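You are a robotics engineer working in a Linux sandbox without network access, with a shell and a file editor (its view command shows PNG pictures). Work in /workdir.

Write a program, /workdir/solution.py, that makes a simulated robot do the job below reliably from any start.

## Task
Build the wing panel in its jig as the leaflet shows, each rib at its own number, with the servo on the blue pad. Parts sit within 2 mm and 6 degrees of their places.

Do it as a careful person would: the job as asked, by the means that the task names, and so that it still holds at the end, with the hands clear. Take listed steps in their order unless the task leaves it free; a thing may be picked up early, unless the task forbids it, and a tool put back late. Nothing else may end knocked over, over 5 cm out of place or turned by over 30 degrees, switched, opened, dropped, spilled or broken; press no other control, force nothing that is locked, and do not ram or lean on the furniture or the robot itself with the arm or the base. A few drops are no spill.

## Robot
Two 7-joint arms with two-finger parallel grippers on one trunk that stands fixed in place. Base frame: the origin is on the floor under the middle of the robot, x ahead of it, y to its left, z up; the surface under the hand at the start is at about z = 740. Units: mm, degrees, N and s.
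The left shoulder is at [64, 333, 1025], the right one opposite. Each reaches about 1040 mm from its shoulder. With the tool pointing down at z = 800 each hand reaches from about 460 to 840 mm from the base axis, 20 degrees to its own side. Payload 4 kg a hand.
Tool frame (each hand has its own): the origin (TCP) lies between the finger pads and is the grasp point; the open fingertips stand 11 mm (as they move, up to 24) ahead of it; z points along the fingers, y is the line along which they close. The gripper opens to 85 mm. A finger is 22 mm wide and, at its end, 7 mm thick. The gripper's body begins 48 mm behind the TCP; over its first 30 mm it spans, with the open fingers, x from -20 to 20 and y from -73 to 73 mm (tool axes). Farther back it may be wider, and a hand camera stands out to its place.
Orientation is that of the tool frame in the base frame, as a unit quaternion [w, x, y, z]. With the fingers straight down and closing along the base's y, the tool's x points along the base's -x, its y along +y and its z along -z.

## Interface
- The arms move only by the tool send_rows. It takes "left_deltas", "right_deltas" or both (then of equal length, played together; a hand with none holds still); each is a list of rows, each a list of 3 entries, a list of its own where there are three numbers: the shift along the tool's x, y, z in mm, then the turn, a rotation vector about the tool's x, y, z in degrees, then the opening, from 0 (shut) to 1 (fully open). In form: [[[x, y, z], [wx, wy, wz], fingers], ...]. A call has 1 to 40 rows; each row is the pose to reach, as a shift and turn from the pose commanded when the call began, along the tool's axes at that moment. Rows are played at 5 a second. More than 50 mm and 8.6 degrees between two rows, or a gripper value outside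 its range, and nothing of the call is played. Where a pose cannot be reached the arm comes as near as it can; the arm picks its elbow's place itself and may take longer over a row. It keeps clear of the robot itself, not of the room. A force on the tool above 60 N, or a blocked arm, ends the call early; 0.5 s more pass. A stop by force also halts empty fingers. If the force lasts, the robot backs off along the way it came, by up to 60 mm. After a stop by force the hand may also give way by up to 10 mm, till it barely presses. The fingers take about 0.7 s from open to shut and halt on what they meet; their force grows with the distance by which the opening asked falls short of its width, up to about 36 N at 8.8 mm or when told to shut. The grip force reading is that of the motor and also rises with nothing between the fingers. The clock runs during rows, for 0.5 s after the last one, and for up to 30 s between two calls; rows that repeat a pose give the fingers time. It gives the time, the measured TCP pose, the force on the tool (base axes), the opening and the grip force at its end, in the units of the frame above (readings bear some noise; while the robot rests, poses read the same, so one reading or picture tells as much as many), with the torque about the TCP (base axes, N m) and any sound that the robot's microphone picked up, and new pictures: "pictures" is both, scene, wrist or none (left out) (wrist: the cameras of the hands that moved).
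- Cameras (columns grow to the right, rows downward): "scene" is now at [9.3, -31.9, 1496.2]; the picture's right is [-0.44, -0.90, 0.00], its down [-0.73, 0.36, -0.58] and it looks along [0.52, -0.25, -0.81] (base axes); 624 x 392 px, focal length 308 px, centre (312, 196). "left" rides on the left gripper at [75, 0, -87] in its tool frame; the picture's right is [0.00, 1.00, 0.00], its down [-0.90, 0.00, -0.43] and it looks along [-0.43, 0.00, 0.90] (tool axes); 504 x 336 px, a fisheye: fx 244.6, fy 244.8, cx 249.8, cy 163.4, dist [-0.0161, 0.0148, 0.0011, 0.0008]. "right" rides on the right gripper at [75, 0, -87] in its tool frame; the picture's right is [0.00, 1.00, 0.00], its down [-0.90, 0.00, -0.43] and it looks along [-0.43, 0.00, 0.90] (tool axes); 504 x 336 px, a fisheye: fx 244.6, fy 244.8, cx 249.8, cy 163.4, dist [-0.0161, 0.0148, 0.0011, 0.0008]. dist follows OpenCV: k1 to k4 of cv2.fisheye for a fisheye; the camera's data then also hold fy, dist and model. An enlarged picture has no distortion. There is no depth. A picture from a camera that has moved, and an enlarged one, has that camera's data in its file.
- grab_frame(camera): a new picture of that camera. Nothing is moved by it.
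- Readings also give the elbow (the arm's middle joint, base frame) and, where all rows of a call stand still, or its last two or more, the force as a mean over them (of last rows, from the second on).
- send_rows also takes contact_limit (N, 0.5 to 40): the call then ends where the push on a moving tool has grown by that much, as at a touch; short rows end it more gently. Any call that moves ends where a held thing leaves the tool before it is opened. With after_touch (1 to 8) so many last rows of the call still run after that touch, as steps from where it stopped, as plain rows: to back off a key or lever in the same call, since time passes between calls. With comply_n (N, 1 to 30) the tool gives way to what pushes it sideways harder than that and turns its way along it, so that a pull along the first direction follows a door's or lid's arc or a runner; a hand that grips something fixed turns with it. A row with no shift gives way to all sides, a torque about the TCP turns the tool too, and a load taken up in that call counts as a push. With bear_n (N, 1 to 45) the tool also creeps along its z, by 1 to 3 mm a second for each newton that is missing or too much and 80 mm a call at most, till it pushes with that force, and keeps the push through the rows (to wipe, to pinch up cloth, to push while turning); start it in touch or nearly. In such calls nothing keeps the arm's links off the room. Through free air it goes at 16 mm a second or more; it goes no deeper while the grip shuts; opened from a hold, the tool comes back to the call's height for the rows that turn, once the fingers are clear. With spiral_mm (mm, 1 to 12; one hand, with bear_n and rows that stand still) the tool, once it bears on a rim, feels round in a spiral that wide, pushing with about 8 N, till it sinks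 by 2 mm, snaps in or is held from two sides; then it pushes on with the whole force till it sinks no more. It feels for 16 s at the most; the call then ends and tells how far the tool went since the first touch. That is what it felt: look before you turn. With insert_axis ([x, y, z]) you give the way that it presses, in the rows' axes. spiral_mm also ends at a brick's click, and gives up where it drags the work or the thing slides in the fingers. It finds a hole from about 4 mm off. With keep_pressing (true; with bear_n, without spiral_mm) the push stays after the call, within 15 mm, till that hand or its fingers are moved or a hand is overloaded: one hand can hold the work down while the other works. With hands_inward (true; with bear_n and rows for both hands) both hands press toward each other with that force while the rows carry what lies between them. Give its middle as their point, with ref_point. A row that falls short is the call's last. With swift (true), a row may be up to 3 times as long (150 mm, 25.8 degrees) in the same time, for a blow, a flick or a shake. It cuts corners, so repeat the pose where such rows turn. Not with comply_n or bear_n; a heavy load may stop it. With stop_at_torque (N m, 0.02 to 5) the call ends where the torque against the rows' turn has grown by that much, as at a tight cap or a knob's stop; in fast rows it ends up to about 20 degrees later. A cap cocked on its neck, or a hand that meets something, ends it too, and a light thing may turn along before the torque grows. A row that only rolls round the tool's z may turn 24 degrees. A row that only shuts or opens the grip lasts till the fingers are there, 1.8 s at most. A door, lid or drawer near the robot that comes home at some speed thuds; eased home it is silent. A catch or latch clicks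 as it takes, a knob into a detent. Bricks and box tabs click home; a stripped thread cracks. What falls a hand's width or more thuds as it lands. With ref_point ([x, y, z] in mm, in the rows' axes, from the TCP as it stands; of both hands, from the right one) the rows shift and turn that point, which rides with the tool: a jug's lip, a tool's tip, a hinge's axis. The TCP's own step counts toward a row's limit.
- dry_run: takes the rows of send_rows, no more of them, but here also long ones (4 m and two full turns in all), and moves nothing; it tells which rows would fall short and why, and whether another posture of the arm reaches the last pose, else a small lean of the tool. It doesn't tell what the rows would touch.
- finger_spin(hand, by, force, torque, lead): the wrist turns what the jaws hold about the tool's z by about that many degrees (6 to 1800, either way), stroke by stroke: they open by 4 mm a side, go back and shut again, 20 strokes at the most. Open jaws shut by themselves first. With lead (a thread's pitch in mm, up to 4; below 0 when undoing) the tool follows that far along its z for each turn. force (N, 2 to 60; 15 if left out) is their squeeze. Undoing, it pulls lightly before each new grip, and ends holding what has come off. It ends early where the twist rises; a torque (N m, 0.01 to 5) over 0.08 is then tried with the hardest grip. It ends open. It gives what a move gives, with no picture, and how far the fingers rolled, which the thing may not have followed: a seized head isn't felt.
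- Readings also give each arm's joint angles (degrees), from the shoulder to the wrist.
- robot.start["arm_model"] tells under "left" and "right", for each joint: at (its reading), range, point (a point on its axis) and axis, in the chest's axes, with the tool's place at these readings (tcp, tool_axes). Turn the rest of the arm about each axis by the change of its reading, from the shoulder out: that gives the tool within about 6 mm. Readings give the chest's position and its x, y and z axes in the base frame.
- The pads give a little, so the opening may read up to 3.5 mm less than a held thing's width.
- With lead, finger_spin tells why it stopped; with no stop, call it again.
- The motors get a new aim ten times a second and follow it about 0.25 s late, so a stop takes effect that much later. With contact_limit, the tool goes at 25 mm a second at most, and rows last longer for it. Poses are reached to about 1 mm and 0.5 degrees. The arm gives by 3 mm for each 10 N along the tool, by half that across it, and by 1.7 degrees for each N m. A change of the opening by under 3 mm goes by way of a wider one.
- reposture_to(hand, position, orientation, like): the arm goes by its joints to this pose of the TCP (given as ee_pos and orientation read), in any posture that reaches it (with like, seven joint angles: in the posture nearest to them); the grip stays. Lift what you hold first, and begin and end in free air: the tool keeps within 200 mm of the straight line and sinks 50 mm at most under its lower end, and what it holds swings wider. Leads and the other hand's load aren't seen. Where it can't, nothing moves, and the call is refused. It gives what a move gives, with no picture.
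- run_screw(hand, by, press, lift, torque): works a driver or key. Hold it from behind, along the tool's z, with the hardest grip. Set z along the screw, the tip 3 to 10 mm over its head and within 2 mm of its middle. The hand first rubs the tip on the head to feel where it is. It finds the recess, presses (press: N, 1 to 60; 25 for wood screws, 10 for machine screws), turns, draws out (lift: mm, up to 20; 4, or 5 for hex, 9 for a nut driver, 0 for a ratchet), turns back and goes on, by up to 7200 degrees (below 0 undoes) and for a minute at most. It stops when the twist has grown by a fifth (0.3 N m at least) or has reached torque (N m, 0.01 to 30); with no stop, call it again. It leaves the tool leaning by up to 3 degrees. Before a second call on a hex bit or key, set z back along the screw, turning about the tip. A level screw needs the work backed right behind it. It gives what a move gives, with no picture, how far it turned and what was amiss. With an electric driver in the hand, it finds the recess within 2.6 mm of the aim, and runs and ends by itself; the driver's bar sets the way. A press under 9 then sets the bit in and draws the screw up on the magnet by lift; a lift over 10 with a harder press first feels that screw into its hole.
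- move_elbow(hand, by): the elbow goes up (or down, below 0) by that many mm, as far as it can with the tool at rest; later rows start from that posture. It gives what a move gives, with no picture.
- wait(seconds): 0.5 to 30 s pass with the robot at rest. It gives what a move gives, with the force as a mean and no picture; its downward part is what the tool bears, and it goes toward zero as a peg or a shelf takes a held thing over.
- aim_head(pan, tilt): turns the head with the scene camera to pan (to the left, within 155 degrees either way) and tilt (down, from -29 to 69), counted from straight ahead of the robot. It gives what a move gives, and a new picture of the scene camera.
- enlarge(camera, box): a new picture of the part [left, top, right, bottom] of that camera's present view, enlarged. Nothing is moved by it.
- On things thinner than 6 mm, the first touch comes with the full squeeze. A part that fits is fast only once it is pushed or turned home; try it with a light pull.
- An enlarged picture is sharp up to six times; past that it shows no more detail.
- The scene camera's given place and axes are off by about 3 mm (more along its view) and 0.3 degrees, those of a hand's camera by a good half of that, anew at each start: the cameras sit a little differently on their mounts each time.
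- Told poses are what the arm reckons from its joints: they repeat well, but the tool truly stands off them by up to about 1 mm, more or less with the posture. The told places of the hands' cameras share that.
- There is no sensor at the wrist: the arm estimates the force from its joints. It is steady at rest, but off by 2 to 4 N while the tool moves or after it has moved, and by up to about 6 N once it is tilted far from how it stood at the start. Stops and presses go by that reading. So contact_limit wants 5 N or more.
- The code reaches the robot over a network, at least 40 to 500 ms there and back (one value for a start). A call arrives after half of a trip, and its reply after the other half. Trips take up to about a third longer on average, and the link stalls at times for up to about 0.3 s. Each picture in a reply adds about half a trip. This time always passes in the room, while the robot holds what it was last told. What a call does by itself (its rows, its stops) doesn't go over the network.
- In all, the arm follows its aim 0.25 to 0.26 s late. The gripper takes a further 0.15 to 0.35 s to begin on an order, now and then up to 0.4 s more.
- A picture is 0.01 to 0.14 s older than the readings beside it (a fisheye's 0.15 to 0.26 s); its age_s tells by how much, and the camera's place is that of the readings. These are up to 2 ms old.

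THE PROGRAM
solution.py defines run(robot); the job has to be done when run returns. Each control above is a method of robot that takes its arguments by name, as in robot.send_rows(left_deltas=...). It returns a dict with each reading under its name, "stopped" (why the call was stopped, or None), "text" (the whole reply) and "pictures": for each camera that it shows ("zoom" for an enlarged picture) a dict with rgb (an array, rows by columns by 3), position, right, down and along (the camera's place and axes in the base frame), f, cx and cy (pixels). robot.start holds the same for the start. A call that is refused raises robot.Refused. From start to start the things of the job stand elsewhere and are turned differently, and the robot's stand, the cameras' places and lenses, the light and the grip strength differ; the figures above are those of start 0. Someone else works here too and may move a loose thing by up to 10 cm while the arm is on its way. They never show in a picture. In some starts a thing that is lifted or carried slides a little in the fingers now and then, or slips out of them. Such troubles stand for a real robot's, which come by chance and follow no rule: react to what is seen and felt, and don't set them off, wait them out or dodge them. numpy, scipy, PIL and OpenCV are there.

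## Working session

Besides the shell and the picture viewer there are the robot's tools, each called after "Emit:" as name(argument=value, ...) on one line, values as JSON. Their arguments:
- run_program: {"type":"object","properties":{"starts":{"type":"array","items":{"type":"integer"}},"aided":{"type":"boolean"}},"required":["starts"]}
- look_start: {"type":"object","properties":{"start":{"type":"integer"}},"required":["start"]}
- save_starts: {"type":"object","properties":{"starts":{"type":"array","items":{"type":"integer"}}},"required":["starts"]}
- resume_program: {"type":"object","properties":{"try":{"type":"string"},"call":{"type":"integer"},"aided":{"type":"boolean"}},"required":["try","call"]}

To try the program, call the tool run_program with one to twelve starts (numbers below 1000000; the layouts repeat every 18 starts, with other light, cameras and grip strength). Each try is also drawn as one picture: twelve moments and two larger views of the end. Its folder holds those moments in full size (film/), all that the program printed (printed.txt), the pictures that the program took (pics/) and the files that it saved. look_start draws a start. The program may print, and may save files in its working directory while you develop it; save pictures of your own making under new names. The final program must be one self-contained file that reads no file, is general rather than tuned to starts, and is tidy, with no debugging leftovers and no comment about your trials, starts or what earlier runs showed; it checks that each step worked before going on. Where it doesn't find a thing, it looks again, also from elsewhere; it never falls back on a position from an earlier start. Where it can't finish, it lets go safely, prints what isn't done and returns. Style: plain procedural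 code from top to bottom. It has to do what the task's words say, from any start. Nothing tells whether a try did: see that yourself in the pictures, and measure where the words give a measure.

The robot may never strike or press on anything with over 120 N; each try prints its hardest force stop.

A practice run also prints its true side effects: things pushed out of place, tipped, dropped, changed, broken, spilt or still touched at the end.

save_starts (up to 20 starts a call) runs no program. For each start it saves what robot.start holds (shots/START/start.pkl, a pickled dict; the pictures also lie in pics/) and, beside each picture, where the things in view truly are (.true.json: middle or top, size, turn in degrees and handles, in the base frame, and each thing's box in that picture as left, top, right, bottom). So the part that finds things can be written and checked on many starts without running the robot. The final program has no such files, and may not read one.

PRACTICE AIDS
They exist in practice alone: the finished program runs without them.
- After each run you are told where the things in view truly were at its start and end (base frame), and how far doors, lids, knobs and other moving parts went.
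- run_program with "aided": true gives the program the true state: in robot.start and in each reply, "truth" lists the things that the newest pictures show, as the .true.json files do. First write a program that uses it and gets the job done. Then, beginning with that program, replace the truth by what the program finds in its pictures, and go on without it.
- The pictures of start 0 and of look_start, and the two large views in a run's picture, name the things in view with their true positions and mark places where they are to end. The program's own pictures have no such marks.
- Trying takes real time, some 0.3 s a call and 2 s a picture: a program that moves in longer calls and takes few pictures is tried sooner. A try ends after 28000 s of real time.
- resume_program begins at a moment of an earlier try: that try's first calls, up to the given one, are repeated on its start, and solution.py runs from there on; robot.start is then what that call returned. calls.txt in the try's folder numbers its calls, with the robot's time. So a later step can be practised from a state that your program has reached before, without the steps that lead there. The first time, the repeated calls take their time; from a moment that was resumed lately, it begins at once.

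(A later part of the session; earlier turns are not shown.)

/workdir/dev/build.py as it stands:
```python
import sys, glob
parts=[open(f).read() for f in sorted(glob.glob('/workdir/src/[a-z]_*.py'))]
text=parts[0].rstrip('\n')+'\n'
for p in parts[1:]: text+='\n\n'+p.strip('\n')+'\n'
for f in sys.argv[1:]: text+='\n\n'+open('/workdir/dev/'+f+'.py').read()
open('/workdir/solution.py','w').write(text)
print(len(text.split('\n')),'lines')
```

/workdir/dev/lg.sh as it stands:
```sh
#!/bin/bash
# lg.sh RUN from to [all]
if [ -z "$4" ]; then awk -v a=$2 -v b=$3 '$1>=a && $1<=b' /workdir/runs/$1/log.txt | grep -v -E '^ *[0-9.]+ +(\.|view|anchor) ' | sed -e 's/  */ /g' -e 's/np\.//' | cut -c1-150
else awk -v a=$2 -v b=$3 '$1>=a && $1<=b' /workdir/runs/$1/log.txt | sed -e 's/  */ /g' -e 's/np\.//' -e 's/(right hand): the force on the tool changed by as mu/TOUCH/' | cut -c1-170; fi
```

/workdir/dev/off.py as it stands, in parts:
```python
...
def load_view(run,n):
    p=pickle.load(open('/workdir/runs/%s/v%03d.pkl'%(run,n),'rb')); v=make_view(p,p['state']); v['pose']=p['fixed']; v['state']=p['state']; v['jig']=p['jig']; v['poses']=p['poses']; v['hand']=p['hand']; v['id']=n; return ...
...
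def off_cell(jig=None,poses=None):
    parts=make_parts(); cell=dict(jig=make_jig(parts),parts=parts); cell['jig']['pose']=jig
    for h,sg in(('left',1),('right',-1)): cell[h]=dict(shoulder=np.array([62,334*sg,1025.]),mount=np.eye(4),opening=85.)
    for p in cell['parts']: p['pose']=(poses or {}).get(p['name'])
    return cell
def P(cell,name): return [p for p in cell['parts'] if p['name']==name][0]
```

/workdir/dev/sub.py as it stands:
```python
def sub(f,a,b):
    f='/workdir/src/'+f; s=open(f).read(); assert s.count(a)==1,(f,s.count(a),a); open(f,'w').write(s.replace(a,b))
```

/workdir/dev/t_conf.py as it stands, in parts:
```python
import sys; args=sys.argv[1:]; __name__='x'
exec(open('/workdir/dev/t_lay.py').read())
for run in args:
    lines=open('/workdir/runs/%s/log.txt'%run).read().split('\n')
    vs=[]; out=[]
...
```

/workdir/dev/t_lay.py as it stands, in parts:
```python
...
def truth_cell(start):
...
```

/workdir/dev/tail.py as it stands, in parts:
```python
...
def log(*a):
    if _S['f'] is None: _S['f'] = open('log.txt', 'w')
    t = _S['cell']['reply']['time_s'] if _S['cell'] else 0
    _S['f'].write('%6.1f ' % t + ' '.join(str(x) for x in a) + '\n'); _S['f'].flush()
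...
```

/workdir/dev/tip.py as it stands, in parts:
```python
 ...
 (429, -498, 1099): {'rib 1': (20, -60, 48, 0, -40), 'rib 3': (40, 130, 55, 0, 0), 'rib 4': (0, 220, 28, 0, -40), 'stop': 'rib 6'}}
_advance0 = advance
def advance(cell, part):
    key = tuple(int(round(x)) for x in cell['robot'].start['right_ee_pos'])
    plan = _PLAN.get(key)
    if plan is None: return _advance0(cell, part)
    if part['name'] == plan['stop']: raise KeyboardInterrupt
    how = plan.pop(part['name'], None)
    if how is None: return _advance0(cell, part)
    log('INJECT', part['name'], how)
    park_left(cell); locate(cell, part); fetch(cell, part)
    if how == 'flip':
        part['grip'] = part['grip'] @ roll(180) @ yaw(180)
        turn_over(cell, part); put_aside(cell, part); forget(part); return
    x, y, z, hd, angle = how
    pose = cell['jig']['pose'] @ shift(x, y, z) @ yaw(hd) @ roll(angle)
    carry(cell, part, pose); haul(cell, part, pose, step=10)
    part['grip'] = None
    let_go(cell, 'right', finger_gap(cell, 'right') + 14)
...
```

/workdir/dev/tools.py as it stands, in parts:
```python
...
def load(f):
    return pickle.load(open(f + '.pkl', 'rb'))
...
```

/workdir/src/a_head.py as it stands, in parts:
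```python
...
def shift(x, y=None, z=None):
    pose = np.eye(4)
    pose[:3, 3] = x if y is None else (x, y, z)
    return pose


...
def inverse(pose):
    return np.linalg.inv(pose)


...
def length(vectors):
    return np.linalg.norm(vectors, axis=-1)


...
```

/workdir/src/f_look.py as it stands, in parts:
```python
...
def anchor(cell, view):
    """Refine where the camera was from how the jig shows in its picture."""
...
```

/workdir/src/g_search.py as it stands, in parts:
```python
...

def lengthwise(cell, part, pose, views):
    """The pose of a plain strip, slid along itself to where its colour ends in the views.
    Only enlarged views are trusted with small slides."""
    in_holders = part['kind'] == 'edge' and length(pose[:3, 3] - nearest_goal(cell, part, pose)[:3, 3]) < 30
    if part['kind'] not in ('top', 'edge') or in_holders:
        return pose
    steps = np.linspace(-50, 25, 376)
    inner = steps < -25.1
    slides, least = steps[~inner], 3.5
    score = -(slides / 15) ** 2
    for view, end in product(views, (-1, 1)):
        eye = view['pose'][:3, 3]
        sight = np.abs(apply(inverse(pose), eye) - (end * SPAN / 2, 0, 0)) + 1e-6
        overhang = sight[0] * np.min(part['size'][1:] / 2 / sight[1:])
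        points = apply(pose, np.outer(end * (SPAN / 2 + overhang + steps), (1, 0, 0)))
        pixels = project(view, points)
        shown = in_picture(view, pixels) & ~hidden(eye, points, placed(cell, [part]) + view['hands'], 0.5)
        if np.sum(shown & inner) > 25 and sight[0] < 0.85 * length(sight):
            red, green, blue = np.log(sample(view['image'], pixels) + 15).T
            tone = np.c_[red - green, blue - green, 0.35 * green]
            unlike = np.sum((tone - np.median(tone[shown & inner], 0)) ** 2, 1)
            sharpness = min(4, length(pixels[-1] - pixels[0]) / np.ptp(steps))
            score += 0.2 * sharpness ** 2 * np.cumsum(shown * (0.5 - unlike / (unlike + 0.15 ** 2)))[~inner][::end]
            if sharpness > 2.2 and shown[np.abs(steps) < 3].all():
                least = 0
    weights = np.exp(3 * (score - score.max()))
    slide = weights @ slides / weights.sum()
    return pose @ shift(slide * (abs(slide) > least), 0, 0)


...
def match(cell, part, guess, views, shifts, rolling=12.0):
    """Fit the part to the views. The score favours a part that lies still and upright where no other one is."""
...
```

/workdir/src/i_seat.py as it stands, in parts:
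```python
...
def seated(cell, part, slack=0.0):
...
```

```bash
cd /workdir; cat > dev/t_end.py <<'E'
import sys; args=sys.argv[1:]; __name__='x'
exec(open('/workdir/dev/t_lay.py').read())
src=open('/workdir/src/g_search.py').read(); a=src.index('def lengthwise'); b=src.index('# ----',a)
exec(src[a:b].replace('def lengthwise','def raw').replace('slide * (abs(slide) > least)','slide'))
for run in args:
    lines=open('/workdir/runs/%s/log.txt'%run).read().split('\n')
    start=int(run.split('start')[1]); tc,out=truth_cell(start%18)
    vs=[]; seen=set(); res=[]
    def test(p,cell,v,T):
        pose=match(cell,p,p['pose'],v,(2,2,2),3.0)['pose']
        err=lambda pose:(pose[:3,3]-T[:3,3])@pose[:3,0]
        return '/'.join('%.1f'%err(raw(cell,p,pose@shift(d-err(pose),0,0),v)) for d in (0,-12,12))
    v=[load_view(run,n) for n in (5,6,7,8)]; cell=off_cell(v[0]['jig']); v=[anchor(cell,x) for x in v]
    for p,q in zip(cell['parts'],tc['parts']): p['pose']=cell['jig']['pose']@inverse(tc['jig']['pose'])@q['pose']
    print('==',run,'survey',*[p['name'][:2]+' '+test(p,cell,v,p['pose']) for p,q in zip(cell['parts'],tc['parts']) if p['kind'] in('top','edge') and not any(q is o for o,_ in out)])
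    for l in lines:
        w=l.split()
        if len(w)<2: continue
        if w[1]=='view': vs.append(int(w[2]))
        if w[1]=='grasp':
            name=' '.join(w[2:4])
            if name in seen or name.startswith('rib') or name.startswith('servo') or 'comb' in name: continue
            seen.add(name)
            v=[load_view(run,n) for n in vs[-2:]]
            cell=off_cell(v[0]['jig'],v[0]['poses']); p=P(cell,name); v=[anchor(cell,x) for x in v]
            T=min((cell['jig']['pose']@inverse(tc['jig']['pose'])@q['pose'] for q in tc['parts']),key=lambda T:length(T[:3,3]-p['pose'][:3,3]))
            res.append(name[:2]+' '+test(p,cell,v,T))
    print('   locate',*res)
    v=[load_view(run,n) for n in vs[-4:]]
    cell=off_cell(v[0]['jig'],v[0]['poses']); v=[anchor(cell,x) for x in v]
    print('   final',*[p['name'][:2]+' '+test(p,cell,v,cell['jig']['pose']@p['place']) for p in cell['parts'] if p['kind']=='top' and seated(cell,p)])
E
time python3 dev/t_end.py 015_start19 015_start22 015_start25 015_start26 015_start28 015_start29 014_start1 014_start7 014_start17 014_start6 2>&1 | tail -40; ls runs | grep 014
```

```text
== 015_start19 survey le 0.1/0.1/-0.0 tr -0.2/-0.2/-0.0
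   locate le -0.7/-0.5/-0.6 tr -1.3/-0.8/-0.5 ca 0.8/0.3/1.2 fr -0.5/-0.8/0.6 re 0.5/-0.6/0.8
   final ca -0.9/-2.0/0.4 fr -0.4/-0.5/0.3 re -0.3/-0.9/0.1
== 015_start22 survey le -0.0/0.2/-0.5 tr -0.7/-0.5/-0.3 fr -0.6/-2.1/1.6
   locate le -0.3/-0.1/-0.3 tr -0.2/0.1/0.7 ca 0.0/-0.5/0.5 fr -0.2/-0.2/0.8 re 0.2/0.1/0.6
   final ca 0.7/0.2/1.4 fr -0.1/-0.5/0.7 re -0.8/-1.0/-0.2
== 015_start25 survey le -1.4/-1.1/-0.5 ca -0.9/-1.1/-0.5 fr -1.7/-1.7/-0.0 re -0.3/-1.1/-0.3
   locate le -1.8/-0.8/-2.2 tr -2.1/-2.0/-2.0 ca -1.3/-1.3/-1.2 fr -2.1/-1.9/-0.9 re -1.1/-1.8/-1.5
   final ca 1.3/0.3/2.2 fr -0.1/-0.1/0.5 re 1.2/0.7/0.8
== 015_start26 survey le -0.9/-0.8/-0.9 tr -1.3/-1.1/-0.7
   locate le -0.3/-0.2/-0.2 tr -1.3/-1.1/-0.8 ca -0.3/-0.8/0.4 fr 0.0/-12.0/12.0 re 19.5/12.4/19.4
   final ca -1.1/-1.7/-0.1 fr 6.4/6.3/6.7 re -1.0/-1.6/0.2
== 015_start28 survey le -3.5/-2.3/-3.7 tr -3.4/-3.0/-1.8 ca -0.3/-1.1/0.6 fr -1.5/-3.2/2.1
   locate le -2.8/-2.6/-3.0 tr -0.6/-0.5/-0.4 ca 0.0/-0.3/0.5 fr -0.4/-1.1/1.1 re -0.7/-2.0/-0.3
   final ca 1.0/0.2/1.9 fr -1.3/-1.2/-0.9 re -15.5/-15.7/-12.6
== 015_start29 survey le -1.9/-1.4/-2.0 tr -1.8/-2.1/-0.9 ca -0.8/-1.4/-0.3
   locate le -0.3/-0.2/-0.2 tr -2.2/-1.7/-1.2 ca -2.2/-2.5/-1.9 fr 2.2/2.0/3.0 re -2.5/-3.0/-2.5
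   final ca 2.8/1.0/3.9 fr -1.3/-1.4/-0.1 re 0.0/-0.8/0.4
== 014_start1 survey le -0.4/-0.4/-0.5 tr -0.6/-0.6/-0.4
   locate le -0.7/-0.4/-0.7 tr -1.7/-1.3/-1.0 ca 2.2/1.8/2.6 fr 1.8/0.9/2.0
   final ca 0.0/-12.0/12.0
== 014_start7 survey le -0.1/0.0/0.1 ca -0.8/-1.3/0.2 fr -0.7/-1.0/0.8 re -0.1/-0.9/0.2
   locate le -0.9/-0.7/-0.8 tr 0.1/-0.2/0.4
   final
== 014_start17 survey le -0.8/-0.7/-1.0 tr -1.3/-1.2/-0.7
   locate le -0.3/-0.2/-0.2 tr -1.6/-1.4/-0.8 ca 0.9/0.5/1.3 fr 1.8/1.5/2.5 re -0.6/-1.1/-0.9
   final ca 1.0/0.6/1.7 fr 2.2/1.6/2.0
== 014_start6 survey le -1.7/-1.6/-1.7 tr -2.0/-1.6/-0.9 ca -0.8/-1.1/-0.3 fr -1.2/-1.4/0.2
   locate le -0.7/-0.4/-0.9 tr -1.6/-1.3/-0.7 ca -1.1/-1.3/-0.9 fr -1.0/-1.0/-0.1 re -0.4/-1.0/-0.3
   final ca -1.4/-2.0/-1.1 fr -0.6/-1.1/-0.5
014_start0
014_start1
014_start10
014_start12
014_start13
014_start17
014_start2
014_start4
014_start6
014_start7
real	0m41.955s
user	0m50.202s
sys	0m0.169s
```

```bash
cd /workdir; python3 - <<'E'
import sys; sys.path.insert(0,'/workdir/dev')
from sub import sub
sub('g_search.py',"steps[~inner], 3.5","steps[~inner], 5.0")
s=open('/workdir/dev/tip.py').read()
a=s.index('_PLAN = '); b=s.index('_advance0 =')
s=s[:a]+"_PLAN = {'14': {'rib 1': (0, 220, 28, 0, -40), 'stop': 'rib 2'}}\n"+s[b:]
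s=s.replace("key = tuple(int(round(x)) for x in cell['robot'].start['right_ee_pos'])","key = os.getcwd().split('start')[-1]")
open('/workdir/dev/tip.py','w').write(s)
E
python3 dev/build.py tail tip; python3 -m pyflakes solution.py 2>&1 | head
```

```text
1850 lines
python3.13: No module named pyflakes
```

Emit:
run_program(starts=[44,46,48,50,53,47,43,40,37,14])

```text
start 44: the program ran to its end; ended at 1513 s after 843 calls; force stops 0; side effects: none; picture: runs/016_start44/film.png
truly, at the start (base frame, mm): leading edge strip middle [640.0, -562.0, 765.0], turned -180.0 degrees; dark comb spar middle [640.0, -593.0, 767.0], turned 180.0 degrees; red comb spar middle [640.0, -622.0, 765.0], turned 180.0 degrees; trailing edge strip middle [640.0, -658.0, 763.0], turned -180.0 degrees; carbon spar middle [734.0, -755.0, 751.0], turned 159.0 degrees; spruce stringer middle [684.0, -774.0, 750.0], turned 167.0 degrees; spruce stringer middle [663.0, -778.0, 750.0], turned -13.0 degrees; wing rib middle [722.0, -25.0, 767.0], turned -90.0 degrees; wing rib middle [722.0, 55.0, 767.0], turned -90.0 degrees; wing rib middle [722.0, -65.0, 767.0], turned -90.0 degrees; wing rib middle [722.0, 15.0, 767.0], turned -90.0 degrees; wing rib middle [538.0, 35.0, 767.0], turned -90.0 degrees; wing rib middle [538.0, -45.0, 767.0], turned -90.0 degrees; wing rib middle [538.0, 75.0, 767.0], turned -90.0 degrees; wing rib middle [538.0, -85.0, 767.0], turned -90.0 degrees; wing rib middle [538.0, -5.0, 767.0], turned -90.0 degrees
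truly, at the end (base frame, mm): leading edge strip middle [573.0, -330.0, 781.0], turned -90.0 degrees; dark comb spar middle [620.0, -330.0, 783.0], turned 90.0 degrees; red comb spar middle [672.0, -330.0, 781.0], turned 90.0 degrees; trailing edge strip middle [735.0, -330.0, 779.0], turned -99.0 degrees; carbon spar middle [620.0, -329.0, 795.0], turned -90.0 degrees; spruce stringer middle [598.0, -328.0, 793.0], turned -90.0 degrees; spruce stringer middle [644.0, -329.0, 795.0], turned 90.0 degrees; wing rib middle [663.0, -177.0, 787.0], turned -90.0 degrees; wing rib middle [660.0, -215.0, 787.0], turned -90.0 degrees; wing rib middle [657.0, -254.0, 787.0], turned -90.0 degrees; wing rib middle [654.0, -291.0, 787.0], turned -90.0 degrees; wing rib middle [651.0, -329.0, 787.0], turned -90.0 degrees; wing rib middle [648.0, -368.0, 787.0], turned -90.0 degrees; wing rib middle [646.0, -405.0, 787.0], turned -90.0 degrees; wing rib middle [643.0, -444.0, 787.0], turned -90.0 degrees; wing rib middle [640.0, -482.0, 787.0], turned -90.0 degrees
/workdir/runs/016_start44
servo: it has moved
front stringer: the fingers missed it
rear stringer: it has moved
The wing panel is built.

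start 46: the program ran to its end; ended at 1314 s after 725 calls; force stops 0; side effects: none; picture: runs/016_start46/film.png
truly, at the start (base frame, mm): leading edge strip middle [540.0, -512.0, 765.0], turned 180.0 degrees; dark comb spar middle [540.0, -543.0, 767.0], turned 180.0 degrees; red comb spar middle [540.0, -572.0, 765.0], turned 180.0 degrees; trailing edge strip middle [540.0, -608.0, 763.0], turned 180.0 degrees; carbon spar middle [540.0, -644.0, 763.0], turned 180.0 degrees; spruce stringer middle [540.0, -673.0, 763.0], turned 180.0 degrees; spruce stringer middle [578.0, -724.0, 750.0], turned 164.0 degrees; wing rib middle [622.0, 25.0, 767.0], turned -90.0 degrees; wing rib middle [622.0, 105.0, 767.0], turned -90.0 degrees; wing rib middle [622.0, -15.0, 767.0], turned -90.0 degrees; wing rib middle [622.0, 65.0, 767.0], turned -90.0 degrees; wing rib middle [438.0, 85.0, 767.0], turned -90.0 degrees; wing rib middle [438.0, 5.0, 767.0], turned -90.0 degrees; wing rib middle [438.0, 125.0, 767.0], turned -90.0 degrees; wing rib middle [438.0, -35.0, 767.0], turned -90.0 degrees; wing rib middle [438.0, 45.0, 767.0], turned -90.0 degrees
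truly, at the end (base frame, mm): leading edge strip middle [473.0, -280.0, 781.0], turned -90.0 degrees; dark comb spar middle [520.0, -280.0, 783.0], turned 90.0 degrees; red comb spar middle [572.0, -280.0, 781.0], turned 90.0 degrees; trailing edge strip middle [634.0, -280.0, 779.0], turned -99.0 degrees; carbon spar middle [520.0, -279.0, 795.0], turned -90.0 degrees; spruce stringer middle [497.0, -279.0, 793.0], turned -90.0 degrees; spruce stringer middle [544.0, -278.0, 795.0], turned -90.0 degrees; wing rib middle [563.0, -128.0, 787.0], turned -90.0 degrees; wing rib middle [560.0, -166.0, 787.0], turned -90.0 degrees; wing rib middle [557.0, -204.0, 787.0], turned -90.0 degrees; wing rib middle [554.0, -242.0, 787.0], turned -90.0 degrees; wing rib middle [551.0, -280.0, 787.0], turned -90.0 degrees; wing rib middle [548.0, -318.0, 787.0], turned -90.0 degrees; wing rib middle [545.0, -356.0, 787.0], turned -90.0 degrees; wing rib middle [542.0, -394.0, 787.0], turned -90.0 degrees; wing rib middle [539.0, -432.0, 787.0], turned -90.0 degrees
/workdir/runs/016_start46
The wing panel is built.

start 48: the program ran to its end; ended at 1272 s after 642 calls; force stops 0; side effects: none; picture: runs/016_start48/film.png
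truly, at the start (base frame, mm): leading edge strip middle [440.0, -562.0, 765.0], turned -180.0 degrees; dark comb spar middle [440.0, -593.0, 767.0], turned -180.0 degrees; red comb spar middle [441.0, -847.0, 744.0], turned 169.0 degrees; trailing edge strip middle [440.0, -658.0, 763.0], turned -180.0 degrees; carbon spar middle [440.0, -694.0, 763.0], turned -180.0 degrees; spruce stringer middle [440.0, -723.0, 763.0], turned -180.0 degrees; spruce stringer middle [440.0, -752.0, 763.0], turned -180.0 degrees; wing rib middle [522.0, -25.0, 767.0], turned -90.0 degrees; wing rib middle [522.0, 55.0, 767.0], turned -90.0 degrees; wing rib middle [522.0, -65.0, 767.0], turned -90.0 degrees; wing rib middle [522.0, 15.0, 767.0], turned -90.0 degrees; wing rib middle [338.0, 35.0, 767.0], turned -90.0 degrees; wing rib middle [338.0, -45.0, 767.0], turned -90.0 degrees; wing rib middle [338.0, 75.0, 767.0], turned -90.0 degrees; wing rib middle [338.0, -85.0, 767.0], turned -90.0 degrees; wing rib middle [338.0, -5.0, 767.0], turned -90.0 degrees
truly, at the end (base frame, mm): leading edge strip middle [374.0, -330.0, 781.0], turned -90.0 degrees; dark comb spar middle [421.0, -330.0, 783.0], turned 90.0 degrees; red comb spar middle [473.0, -330.0, 781.0], turned 90.0 degrees; trailing edge strip middle [535.0, -330.0, 779.0], turned -99.0 degrees; carbon spar middle [420.0, -328.0, 795.0], turned -90.0 degrees; spruce stringer middle [397.0, -328.0, 793.0], turned -90.0 degrees; spruce stringer middle [445.0, -329.0, 795.0], turned -90.0 degrees; wing rib middle [463.0, -177.0, 787.0], turned -90.0 degrees; wing rib middle [460.0, -215.0, 787.0], turned -90.0 degrees; wing rib middle [457.0, -253.0, 787.0], turned -90.0 degrees; wing rib middle [454.0, -291.0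, 787.0], turned -90.0 degrees; wing rib middle [451.0, -330.0, 787.0], turned -90.0 degrees; wing rib middle [448.0, -367.0, 787.0], turned -90.0 degrees; wing rib middle [446.0, -405.0, 787.0], turned -90.0 degrees; wing rib middle [443.0, -443.0, 787.0], turned -90.0 degrees; wing rib middle [440.0, -482.0, 787.0], turned -90.0 degrees
/workdir/runs/016_start48
The wing panel is built.

start 50: the program ran to its end; ended at 1007 s after 730 calls; force stops 0; side effects: none; picture: runs/016_start50/film.png
truly, at the start (base frame, mm): leading edge strip middle [440.0, -462.0, 765.0], turned -180.0 degrees; dark comb spar middle [486.0, -718.0, 747.0], turned -6.0 degrees; red comb spar middle [440.0, -522.0, 765.0], turned 180.0 degrees; trailing edge strip middle [440.0, -558.0, 763.0], turned -180.0 degrees; carbon spar middle [440.0, -594.0, 763.0], turned 180.0 degrees; spruce stringer middle [440.0, -623.0, 763.0], turned 180.0 degrees; spruce stringer middle [440.0, -652.0, 763.0], turned 180.0 degrees; wing rib middle [522.0, 75.0, 767.0], turned -90.0 degrees; wing rib middle [522.0, 155.0, 767.0], turned -90.0 degrees; wing rib middle [522.0, 35.0, 767.0], turned -90.0 degrees; wing rib middle [522.0, 115.0, 767.0], turned -90.0 degrees; wing rib middle [338.0, 135.0, 767.0], turned -90.0 degrees; wing rib middle [338.0, 55.0, 767.0], turned -90.0 degrees; wing rib middle [338.0, 175.0, 767.0], turned -90.0 degrees; wing rib middle [338.0, 15.0, 767.0], turned -90.0 degrees; wing rib middle [338.0, 95.0, 767.0], turned -90.0 degrees
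truly, at the end (base frame, mm): leading edge strip middle [373.0, -230.0, 781.0], turned -90.0 degrees; dark comb spar middle [420.0, -230.0, 783.0], turned -90.0 degrees; red comb spar middle [472.0, -230.0, 781.0], turned 90.0 degrees; trailing edge strip middle [534.0, -230.0, 779.0], turned -99.0 degrees; carbon spar middle [420.0, -229.0, 795.0], turned -90.0 degrees; spruce stringer middle [397.0, -230.0, 793.0], turned -90.0 degrees; spruce stringer middle [444.0, -230.0, 795.0], turned 90.0 degrees; wing rib middle [463.0, -78.0, 787.0], turned -90.0 degrees; wing rib middle [460.0, -116.0, 787.0], turned -90.0 degrees; wing rib middle [457.0, -154.0, 787.0], turned -90.0 degrees; wing rib middle [454.0, -192.0, 787.0], turned -90.0 degrees; wing rib middle [451.0, -230.0, 787.0], turned -90.0 degrees; wing rib middle [448.0, -268.0, 787.0], turned -90.0 degrees; wing rib middle [445.0, -306.0, 787.0], turned -90.0 degrees; wing rib middle [442.0, -344.0, 787.0], turned -90.0 degrees; wing rib middle [439.0, -382.0, 787.0], turned -90.0 degrees
/workdir/runs/016_start50
The wing panel is built.

start 53: the program ran to its end; ended at 1163 s after 734 calls; force stops 0; side effects: none; picture: runs/016_start53/film.png
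truly, at the start (base frame, mm): leading edge strip middle [540.0, -512.0, 765.0], turned -180.0 degrees; dark comb spar middle [540.0, -543.0, 767.0], turned 180.0 degrees; red comb spar middle [540.0, -572.0, 765.0], turned 180.0 degrees; trailing edge strip middle [540.0, -608.0, 763.0], turned -180.0 degrees; carbon spar middle [631.0, -669.0, 751.0], turned 10.0 degrees; spruce stringer middle [543.0, -821.0, 742.0], turned -22.0 degrees; spruce stringer middle [540.0, -702.0, 763.0], turned 180.0 degrees; wing rib middle [622.0, 25.0, 767.0], turned -90.0 degrees; wing rib middle [622.0, 105.0, 767.0], turned -90.0 degrees; wing rib middle [622.0, -15.0, 767.0], turned -90.0 degrees; wing rib middle [622.0, 65.0, 767.0], turned -90.0 degrees; wing rib middle [438.0, 85.0, 767.0], turned -90.0 degrees; wing rib middle [438.0, 5.0, 767.0], turned -90.0 degrees; wing rib middle [438.0, 125.0, 767.0], turned -90.0 degrees; wing rib middle [438.0, -35.0, 767.0], turned -90.0 degrees; wing rib middle [438.0, 45.0, 767.0], turned -90.0 degrees
truly, at the end (base frame, mm): leading edge strip middle [473.0, -280.0, 781.0], turned -90.0 degrees; dark comb spar middle [520.0, -280.0, 783.0], turned 90.0 degrees; red comb spar middle [572.0, -280.0, 781.0], turned 90.0 degrees; trailing edge strip middle [634.0, -280.0, 779.0], turned -99.0 degrees; carbon spar middle [521.0, -278.0, 795.0], turned 90.0 degrees; spruce stringer middle [498.0, -278.0, 793.0], turned 90.0 degrees; spruce stringer middle [544.0, -279.0, 795.0], turned -90.0 degrees; wing rib middle [563.0, -128.0, 787.0], turned -90.0 degrees; wing rib middle [560.0, -166.0, 787.0], turned -90.0 degrees; wing rib middle [557.0, -204.0, 787.0], turned -90.0 degrees; wing rib middle [554.0, -242.0, 787.0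], turned -90.0 degrees; wing rib middle [551.0, -280.0, 787.0], turned -90.0 degrees; wing rib middle [549.0, -318.0, 787.0], turned -90.0 degrees; wing rib middle [546.0, -356.0, 787.0], turned -90.0 degrees; wing rib middle [543.0, -394.0, 787.0], turned -90.0 degrees; wing rib middle [540.0, -432.0, 787.0], turned -90.0 degrees
/workdir/runs/016_start53
The wing panel is built.

start 47: the program ran to its end; ended at 2269 s after 1212 calls; force stops 0; side effects: none; picture: runs/016_start47/film.png
truly, at the start (base frame, mm): leading edge strip middle [440.0, -512.0, 765.0], turned -180.0 degrees; dark comb spar middle [440.0, -543.0, 767.0], turned -180.0 degrees; red comb spar middle [440.0, -572.0, 765.0], turned -180.0 degrees; trailing edge strip middle [440.0, -608.0, 763.0], turned -180.0 degrees; carbon spar middle [440.0, -644.0, 763.0], turned -180.0 degrees; spruce stringer middle [443.0, -813.0, 742.0], turned 24.0 degrees; spruce stringer middle [483.0, -823.0, 742.0], turned -155.0 degrees; wing rib middle [522.0, 25.0, 767.0], turned -90.0 degrees; wing rib middle [522.0, 105.0, 767.0], turned -90.0 degrees; wing rib middle [522.0, -15.0, 767.0], turned -90.0 degrees; wing rib middle [522.0, 65.0, 767.0], turned -90.0 degrees; wing rib middle [338.0, 85.0, 767.0], turned -90.0 degrees; wing rib middle [338.0, 5.0, 767.0], turned -90.0 degrees; wing rib middle [338.0, 125.0, 767.0], turned -90.0 degrees; wing rib middle [338.0, -35.0, 767.0], turned -90.0 degrees; wing rib middle [338.0, 45.0, 767.0], turned -90.0 degrees
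truly, at the end (base frame, mm): leading edge strip middle [374.0, -280.0, 781.0], turned -90.0 degrees; dark comb spar middle [420.0, -279.0, 783.0], turned 90.0 degrees; red comb spar middle [472.0, -279.0, 781.0], turned 90.0 degrees; trailing edge strip middle [535.0, -280.0, 779.0], turned -99.0 degrees; carbon spar middle [442.0, -543.0, 763.0], turned 180.0 degrees; spruce stringer middle [441.0, -512.0, 763.0], turned 0.0 degrees; spruce stringer middle [441.0, -607.0, 763.0], turned 180.0 degrees; wing rib middle [463.0, -127.0, 787.0], turned -90.0 degrees; wing rib middle [460.0, -165.0, 787.0], turned -90.0 degrees; wing rib middle [457.0, -203.0, 787.0], turned -90.0 degrees; wing rib middle [454.0, -241.0, 787.0], turned -90.0 degrees; wing rib middle [451.0, -279.0, 787.0], turned -90.0 degrees; wing rib middle [448.0, -317.0, 787.0], turned -90.0 degrees; wing rib middle [445.0, -355.0, 787.0], turned -90.0 degrees; wing rib middle [442.0, -393.0, 787.0], turned -90.0 degrees; wing rib middle [439.0, -432.0, 787.0], turned -90.0 degrees
/workdir/runs/016_start47
rib 1: it slipped out of the fingers
rib 8: it slipped out of the fingers
servo: it slipped out of the fingers
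servo: the fingers missed it
servo: the fingers missed it
servo: the fingers missed it
servo: it has moved
servo: it has moved
Not done, out of place: servo, carbon spar, front stringer, rear stringer

start 43: the program ran to its end; ended at 1536 s after 961 calls; force stops 0; side effects: none; picture: runs/016_start43/film.png
truly, at the start (base frame, mm): leading edge strip middle [590.0, -562.0, 765.0], turned -180.0 degrees; dark comb spar middle [590.0, -593.0, 767.0], turned 180.0 degrees; red comb spar middle [590.0, -622.0, 765.0], turned 180.0 degrees; trailing edge strip middle [630.0, -830.0, 742.0], turned -12.0 degrees; carbon spar middle [590.0, -694.0, 763.0], turned 180.0 degrees; spruce stringer middle [590.0, -723.0, 763.0], turned 180.0 degrees; spruce stringer middle [590.0, -752.0, 763.0], turned 180.0 degrees; wing rib middle [672.0, -25.0, 767.0], turned -90.0 degrees; wing rib middle [672.0, 55.0, 767.0], turned -90.0 degrees; wing rib middle [672.0, -65.0, 767.0], turned -90.0 degrees; wing rib middle [672.0, 15.0, 767.0], turned -90.0 degrees; wing rib middle [488.0, 35.0, 767.0], turned -90.0 degrees; wing rib middle [488.0, -45.0, 767.0], turned -90.0 degrees; wing rib middle [488.0, 75.0, 767.0], turned -90.0 degrees; wing rib middle [488.0, -85.0, 767.0], turned -90.0 degrees; wing rib middle [488.0, -5.0, 767.0], turned -90.0 degrees
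truly, at the end (base frame, mm): leading edge strip middle [524.0, -330.0, 781.0], turned -90.0 degrees; dark comb spar middle [570.0, -330.0, 783.0], turned 90.0 degrees; red comb spar middle [622.0, -330.0, 781.0], turned 90.0 degrees; trailing edge strip middle [685.0, -330.0, 779.0], turned -99.0 degrees; carbon spar middle [570.0, -329.0, 795.0], turned -90.0 degrees; spruce stringer middle [547.0, -328.0, 793.0], turned -90.0 degrees; spruce stringer middle [594.0, -328.0, 795.0], turned 90.0 degrees; wing rib middle [613.0, -178.0, 787.0], turned -90.0 degrees; wing rib middle [610.0, -216.0, 787.0], turned -90.0 degrees; wing rib middle [607.0, -254.0, 787.0], turned -90.0 degrees; wing rib middle [604.0, -292.0, 787.0], turned -90.0 degrees; wing rib middle [601.0, -330.0, 787.0], turned -90.0 degrees; wing rib middle [598.0, -368.0, 787.0], turned -90.0 degrees; wing rib middle [596.0, -406.0, 787.0], turned -90.0 degrees; wing rib middle [593.0, -444.0, 787.0], turned -90.0 degrees; wing rib middle [590.0, -482.0, 787.0], turned -90.0 degrees
/workdir/runs/016_start43
rib 6: it slipped out of the fingers
carbon spar: it slipped out of the fingers
rear stringer: it does not go in
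The wing panel is built.

start 40: the program ran to its end; ended at 1170 s after 726 calls; force stops 0; side effects: none; picture: runs/016_start40/film.png
truly, at the start (base frame, mm): leading edge strip middle [490.0, -512.0, 765.0], turned -180.0 degrees; dark comb spar middle [490.0, -543.0, 767.0], turned 180.0 degrees; red comb spar middle [490.0, -572.0, 765.0], turned 180.0 degrees; trailing edge strip middle [490.0, -608.0, 763.0], turned -180.0 degrees; carbon spar middle [548.0, -733.0, 750.0], turned -16.0 degrees; spruce stringer middle [490.0, -673.0, 763.0], turned 180.0 degrees; spruce stringer middle [544.0, -748.0, 748.0], turned -20.0 degrees; wing rib middle [572.0, 25.0, 767.0], turned -90.0 degrees; wing rib middle [572.0, 105.0, 767.0], turned -90.0 degrees; wing rib middle [572.0, -15.0, 767.0], turned -90.0 degrees; wing rib middle [572.0, 65.0, 767.0], turned -90.0 degrees; wing rib middle [388.0, 85.0, 767.0], turned -90.0 degrees; wing rib middle [388.0, 5.0, 767.0], turned -90.0 degrees; wing rib middle [388.0, 125.0, 767.0], turned -90.0 degrees; wing rib middle [388.0, -35.0, 767.0], turned -90.0 degrees; wing rib middle [388.0, 45.0, 767.0], turned -90.0 degrees
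truly, at the end (base frame, mm): leading edge strip middle [424.0, -280.0, 781.0], turned -90.0 degrees; dark comb spar middle [470.0, -280.0, 783.0], turned 90.0 degrees; red comb spar middle [522.0, -280.0, 781.0], turned 90.0 degrees; trailing edge strip middle [584.0, -280.0, 779.0], turned -99.0 degrees; carbon spar middle [470.0, -278.0, 795.0], turned 90.0 degrees; spruce stringer middle [447.0, -279.0, 793.0], turned -90.0 degrees; spruce stringer middle [494.0, -278.0, 795.0], turned -90.0 degrees; wing rib middle [513.0, -127.0, 787.0], turned -90.0 degrees; wing rib middle [510.0, -166.0, 787.0], turned -90.0 degrees; wing rib middle [507.0, -203.0, 787.0], turned -90.0 degrees; wing rib middle [504.0, -241.0, 787.0], turned -90.0 degrees; wing rib middle [501.0, -280.0, 787.0], turned -90.0 degrees; wing rib middle [498.0, -318.0, 787.0], turned -90.0 degrees; wing rib middle [496.0, -355.0, 787.0], turned -90.0 degrees; wing rib middle [493.0, -393.0, 787.0], turned -90.0 degrees; wing rib middle [490.0, -432.0, 787.0], turned -90.0 degrees
/workdir/runs/016_start40
The wing panel is built.

start 37: the program ran to its end; ended at 1178 s after 682 calls; force stops 0; side effects: none; picture: runs/016_start37/film.png
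truly, at the start (base frame, mm): leading edge strip middle [540.0, -562.0, 765.0], turned -180.0 degrees; dark comb spar middle [344.0, -495.0, 747.0], turned 89.0 degrees; red comb spar middle [540.0, -622.0, 765.0], turned -180.0 degrees; trailing edge strip middle [540.0, -658.0, 763.0], turned -180.0 degrees; carbon spar middle [503.0, -696.0, 751.0], turned 5.0 degrees; spruce stringer middle [650.0, -827.0, 742.0], turned 178.0 degrees; spruce stringer middle [540.0, -752.0, 763.0], turned -180.0 degrees; wing rib middle [622.0, -25.0, 767.0], turned -90.0 degrees; wing rib middle [622.0, 55.0, 767.0], turned -90.0 degrees; wing rib middle [622.0, -65.0, 767.0], turned -90.0 degrees; wing rib middle [622.0, 15.0, 767.0], turned -90.0 degrees; wing rib middle [438.0, 35.0, 767.0], turned -90.0 degrees; wing rib middle [438.0, -45.0, 767.0], turned -90.0 degrees; wing rib middle [438.0, 75.0, 767.0], turned -90.0 degrees; wing rib middle [438.0, -85.0, 767.0], turned -90.0 degrees; wing rib middle [438.0, -5.0, 767.0], turned -90.0 degrees
truly, at the end (base frame, mm): leading edge strip middle [473.0, -330.0, 781.0], turned -90.0 degrees; dark comb spar middle [520.0, -330.0, 783.0], turned -90.0 degrees; red comb spar middle [572.0, -330.0, 781.0], turned 90.0 degrees; trailing edge strip middle [635.0, -329.0, 779.0], turned -99.0 degrees; carbon spar middle [520.0, -329.0, 795.0], turned 90.0 degrees; spruce stringer middle [497.0, -328.0, 793.0], turned 90.0 degrees; spruce stringer middle [544.0, -329.0, 795.0], turned -90.0 degrees; wing rib middle [563.0, -178.0, 787.0], turned -90.0 degrees; wing rib middle [560.0, -216.0, 787.0], turned -90.0 degrees; wing rib middle [557.0, -254.0, 787.0], turned -90.0 degrees; wing rib middle [554.0, -292.0, 787.0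], turned -90.0 degrees; wing rib middle [551.0, -330.0, 787.0], turned -90.0 degrees; wing rib middle [548.0, -368.0, 787.0], turned -90.0 degrees; wing rib middle [545.0, -406.0, 787.0], turned -90.0 degrees; wing rib middle [543.0, -444.0, 787.0], turned -90.0 degrees; wing rib middle [540.0, -482.0, 787.0], turned -90.0 degrees
/workdir/runs/016_start37
The wing panel is built.

start 14: the program ran to its end; ended at 706 s after 368 calls; force stops 0; side effects: none; picture: runs/016_start14/film.png
truly, at the start (base frame, mm): leading edge strip middle [440.0, -462.0, 765.0], turned -180.0 degrees; dark comb spar middle [486.0, -718.0, 747.0], turned -6.0 degrees; red comb spar middle [440.0, -522.0, 765.0], turned -180.0 degrees; trailing edge strip middle [440.0, -558.0, 763.0], turned -180.0 degrees; carbon spar middle [440.0, -594.0, 763.0], turned -180.0 degrees; spruce stringer middle [440.0, -623.0, 763.0], turned -180.0 degrees; spruce stringer middle [440.0, -652.0, 763.0], turned -180.0 degrees; wing rib middle [522.0, 75.0, 767.0], turned -90.0 degrees; wing rib middle [522.0, 155.0, 767.0], turned -90.0 degrees; wing rib middle [522.0, 35.0, 767.0], turned -90.0 degrees; wing rib middle [522.0, 115.0, 767.0], turned -90.0 degrees; wing rib middle [338.0, 135.0, 767.0], turned -90.0 degrees; wing rib middle [338.0, 55.0, 767.0], turned -90.0 degrees; wing rib middle [338.0, 175.0, 767.0], turned -90.0 degrees; wing rib middle [338.0, 15.0, 767.0], turned -90.0 degrees; wing rib middle [338.0, 95.0, 767.0], turned -90.0 degrees
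truly, at the end (base frame, mm): leading edge strip middle [374.0, -230.0, 781.0], turned -90.0 degrees; dark comb spar middle [420.0, -229.0, 783.0], turned -90.0 degrees; red comb spar middle [472.0, -229.0, 781.0], turned 90.0 degrees; trailing edge strip middle [534.0, -229.0, 779.0], turned -99.0 degrees; carbon spar middle [440.0, -594.0, 763.0], turned -180.0 degrees; spruce stringer middle [440.0, -623.0, 763.0], turned -180.0 degrees; spruce stringer middle [440.0, -652.0, 763.0], turned -180.0 degrees; wing rib middle [463.0, -77.0, 787.0], turned -90.0 degrees; wing rib middle [522.0, 155.0, 767.0], turned -90.0 degrees; wing rib middle [522.0, 35.0, 767.0], turned -90.0 degrees; wing rib middle [522.0, 115.0, 767.0], turned -90.0 degrees; wing rib middle [338.0, 135.0, 767.0], turned -90.0 degrees; wing rib middle [338.0, 55.0, 767.0], turned -90.0 degrees; wing rib middle [338.0, 175.0, 767.0], turned -90.0 degrees; wing rib middle [338.0, 15.0, 767.0], turned -90.0 degrees; wing rib middle [338.0, 95.0, 767.0], turned -90.0 degrees
/workdir/runs/016_start14
rib 1: the fingers met something
test over
```

```bash
cd /workdir; python3 - <<'E'
import json
th={}
for cam in ('scene','left','right'):
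    for t in json.load(open('/workdir/shots/0/pics/000_%s.true.json'%cam))['things']: th[(t['name'],tuple(t['centre']))]=t
for t in th.values():
    if 'rib' not in t['name']: print(t['name'],t['size'],t['centre'])
E
dev/lg.sh 016_start46 1000 1400 | grep -v "rib\|comb" | tail -52 | cut -c1-110
```

```text
leading edge strip [344.0, 8.0, 9.0] [540.0, -512.0, 765.0]
dark comb spar [344.0, 5.0, 13.0] [540.0, -543.0, 767.0]
red comb spar [344.0, 3.0, 9.0] [540.0, -572.0, 765.0]
trailing edge strip [344.0, 18.0, 5.0] [540.0, -608.0, 763.0]
carbon spar [344.0, 5.0, 5.0] [540.0, -644.0, 763.0]
spruce stringer [344.0, 4.0, 4.0] [540.0, -673.0, 763.0]
spruce stringer [344.0, 4.0, 4.0] [540.0, -702.0, 763.0]
1169.2 ends -0.46
1169.2 held 0.74 203 err [ 0.42 -0.14 0.16 -0.25 -0.62 -0.15] tip [-18.4 -3. 0.6] chg 1.2
1169.2 LOWER rear stringer True
1174.6 ends -1.80
1174.6 confirm rear stringer True 0.78/0.87 302 [24.6 -1.6 28.1] y89.9 p-0.2 r86 
1174.6 SEAT rear stringer True [ 0.58 -1.59 0.15 -0.2 -4.17 -0.05] False
1174.6 ===== rear stringer
1187.2 ends 0.00
1187.2 confirm rear stringer True 0.84/1.00 349 [24.5 -1.5 29.4] y90.1 p0.1 r88 
1187.2 grasp rear stringer ('cost 1.9 open 12.2 w 4.0', False, array([-19. , -3.2, -0. ]), 'h90 s0')
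1208.0 ends 1.87
1208.0 held 0.79 259 err [-0.29 1.75 16.3 0.16 -0.14 0.08] tip [-20.9 -1.3 0.3] chg 2.8
1211.7 ends 0.05
1211.7 held 0.74 238 err [-0.15 -0.09 8.6 0.09 -0.54 0. ] tip [-21. -1.9 0.3] chg 0.8
1214.8 ends 0.11
1214.8 held 0.77 238 err [-0.34 -0.09 8.55 -0.22 -0.2 -0.04] tip [-21.1 -1.9 0.3] chg 0.3
1219.6 ends -0.52
1219.6 held 0.72 204 err [ 0.51 -0.12 0.11 -0.16 -0.81 -0.18] tip [-20.6 -2.2 0.7] chg 1.1
1219.6 LOWER rear stringer True
1224.9 ends -1.72
1224.9 confirm rear stringer True 0.78/0.77 307 [24.8 -1.5 28. ] y89.9 p-0.1 r86 
1224.9 SEAT rear stringer True [ 0.76 -1.49 -0.01 -0.12 -4.32 -0.1 ] False
1224.9 ===== rear stringer
1237.7 ends 0.00
1237.7 confirm rear stringer True 0.84/1.00 349 [24.6 -1.4 29.6] y89.9 p0.1 r89 
1237.7 grasp rear stringer ('cost 1.7 open 12.1 w 4.0', False, array([-19. , -3.1, -0. ]), 'h-90 s0')
1258.5 ends 1.15
1258.5 held 0.80 259 err [-0.46 1.43 14.96 0.01 -0.11 -0.06] tip [-20.2 -1.2 0.1] chg 3.6
1262.3 ends -0.30
1262.3 held 0.79 242 err [ 0.03 -0.45 9.15 -0.12 -0.45 -0.2 ] tip [-19.9 -1.1 0.2] chg 0.7
1265.5 ends -0.16
1265.5 held 0.79 241 err [ 0. -0.43 8.27 0. -0.3 -0.27] tip [-19.8 -1.1 -0.1] chg 0.8
1268.6 ends -0.24
1268.6 held 0.80 239 err [ 0.29 -0.31 8.07 -0.58 -0.54 0.07] tip [-19.6 -1. -0.2] chg 0.9
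1273.4 ends -1.38
1273.4 held 0.75 200 err [ 0.66 -1.43 -0.64 -0.38 -0.7 -0.13] tip [-18.2 -1.2 -0.2] chg 2.0
1273.4 LOWER rear stringer True
1278.8 ends 0.12
1278.8 confirm rear stringer True 0.77/0.76 312 [24. -1.3 27.8] y89.9 p-0.2 r86 S
1278.8 SEAT rear stringer True [ 0.04 -1.26 -0.24 -0.22 -4.13 -0.05] True
1284.8 INSPECT
1307.3 confirm leading edge True 0.52/0.90 523 [-46. -0.3 14.7] y90.0 p0.0 r5 S
1307.3 confirm trailing edge True 0.45/0.99 609 [114.1 0.4 12.2] y81.1 p-0.0 r-3 S
1307.3 confirm servo True 0.76/0.94 140 [26.6 20.1 19. ] y89.3 p0.5 r0 S
1307.3 ends 0.00
1307.3 confirm carbon spar True 0.61/0.55 622 [-0.1 -0.9 28.6] y90.1 p0.3 r6 S
1307.3 ends 0.00
1307.3 confirm front stringer True 0.79/0.99 617 [-22.9 0.3 26.9] y-89.9 p-0.1 r-4 S
1307.3 ends 0.00
1307.3 confirm rear stringer True 0.81/0.96 643 [23.8 -1.2 29.8] y90.1 p0.1 r84 
1307.3 INSPECTED unseated [] lost []
1307.3 jig now [ 519.66 -279.23 766.93] [-0.02 -0.11 -0.2 ]
```

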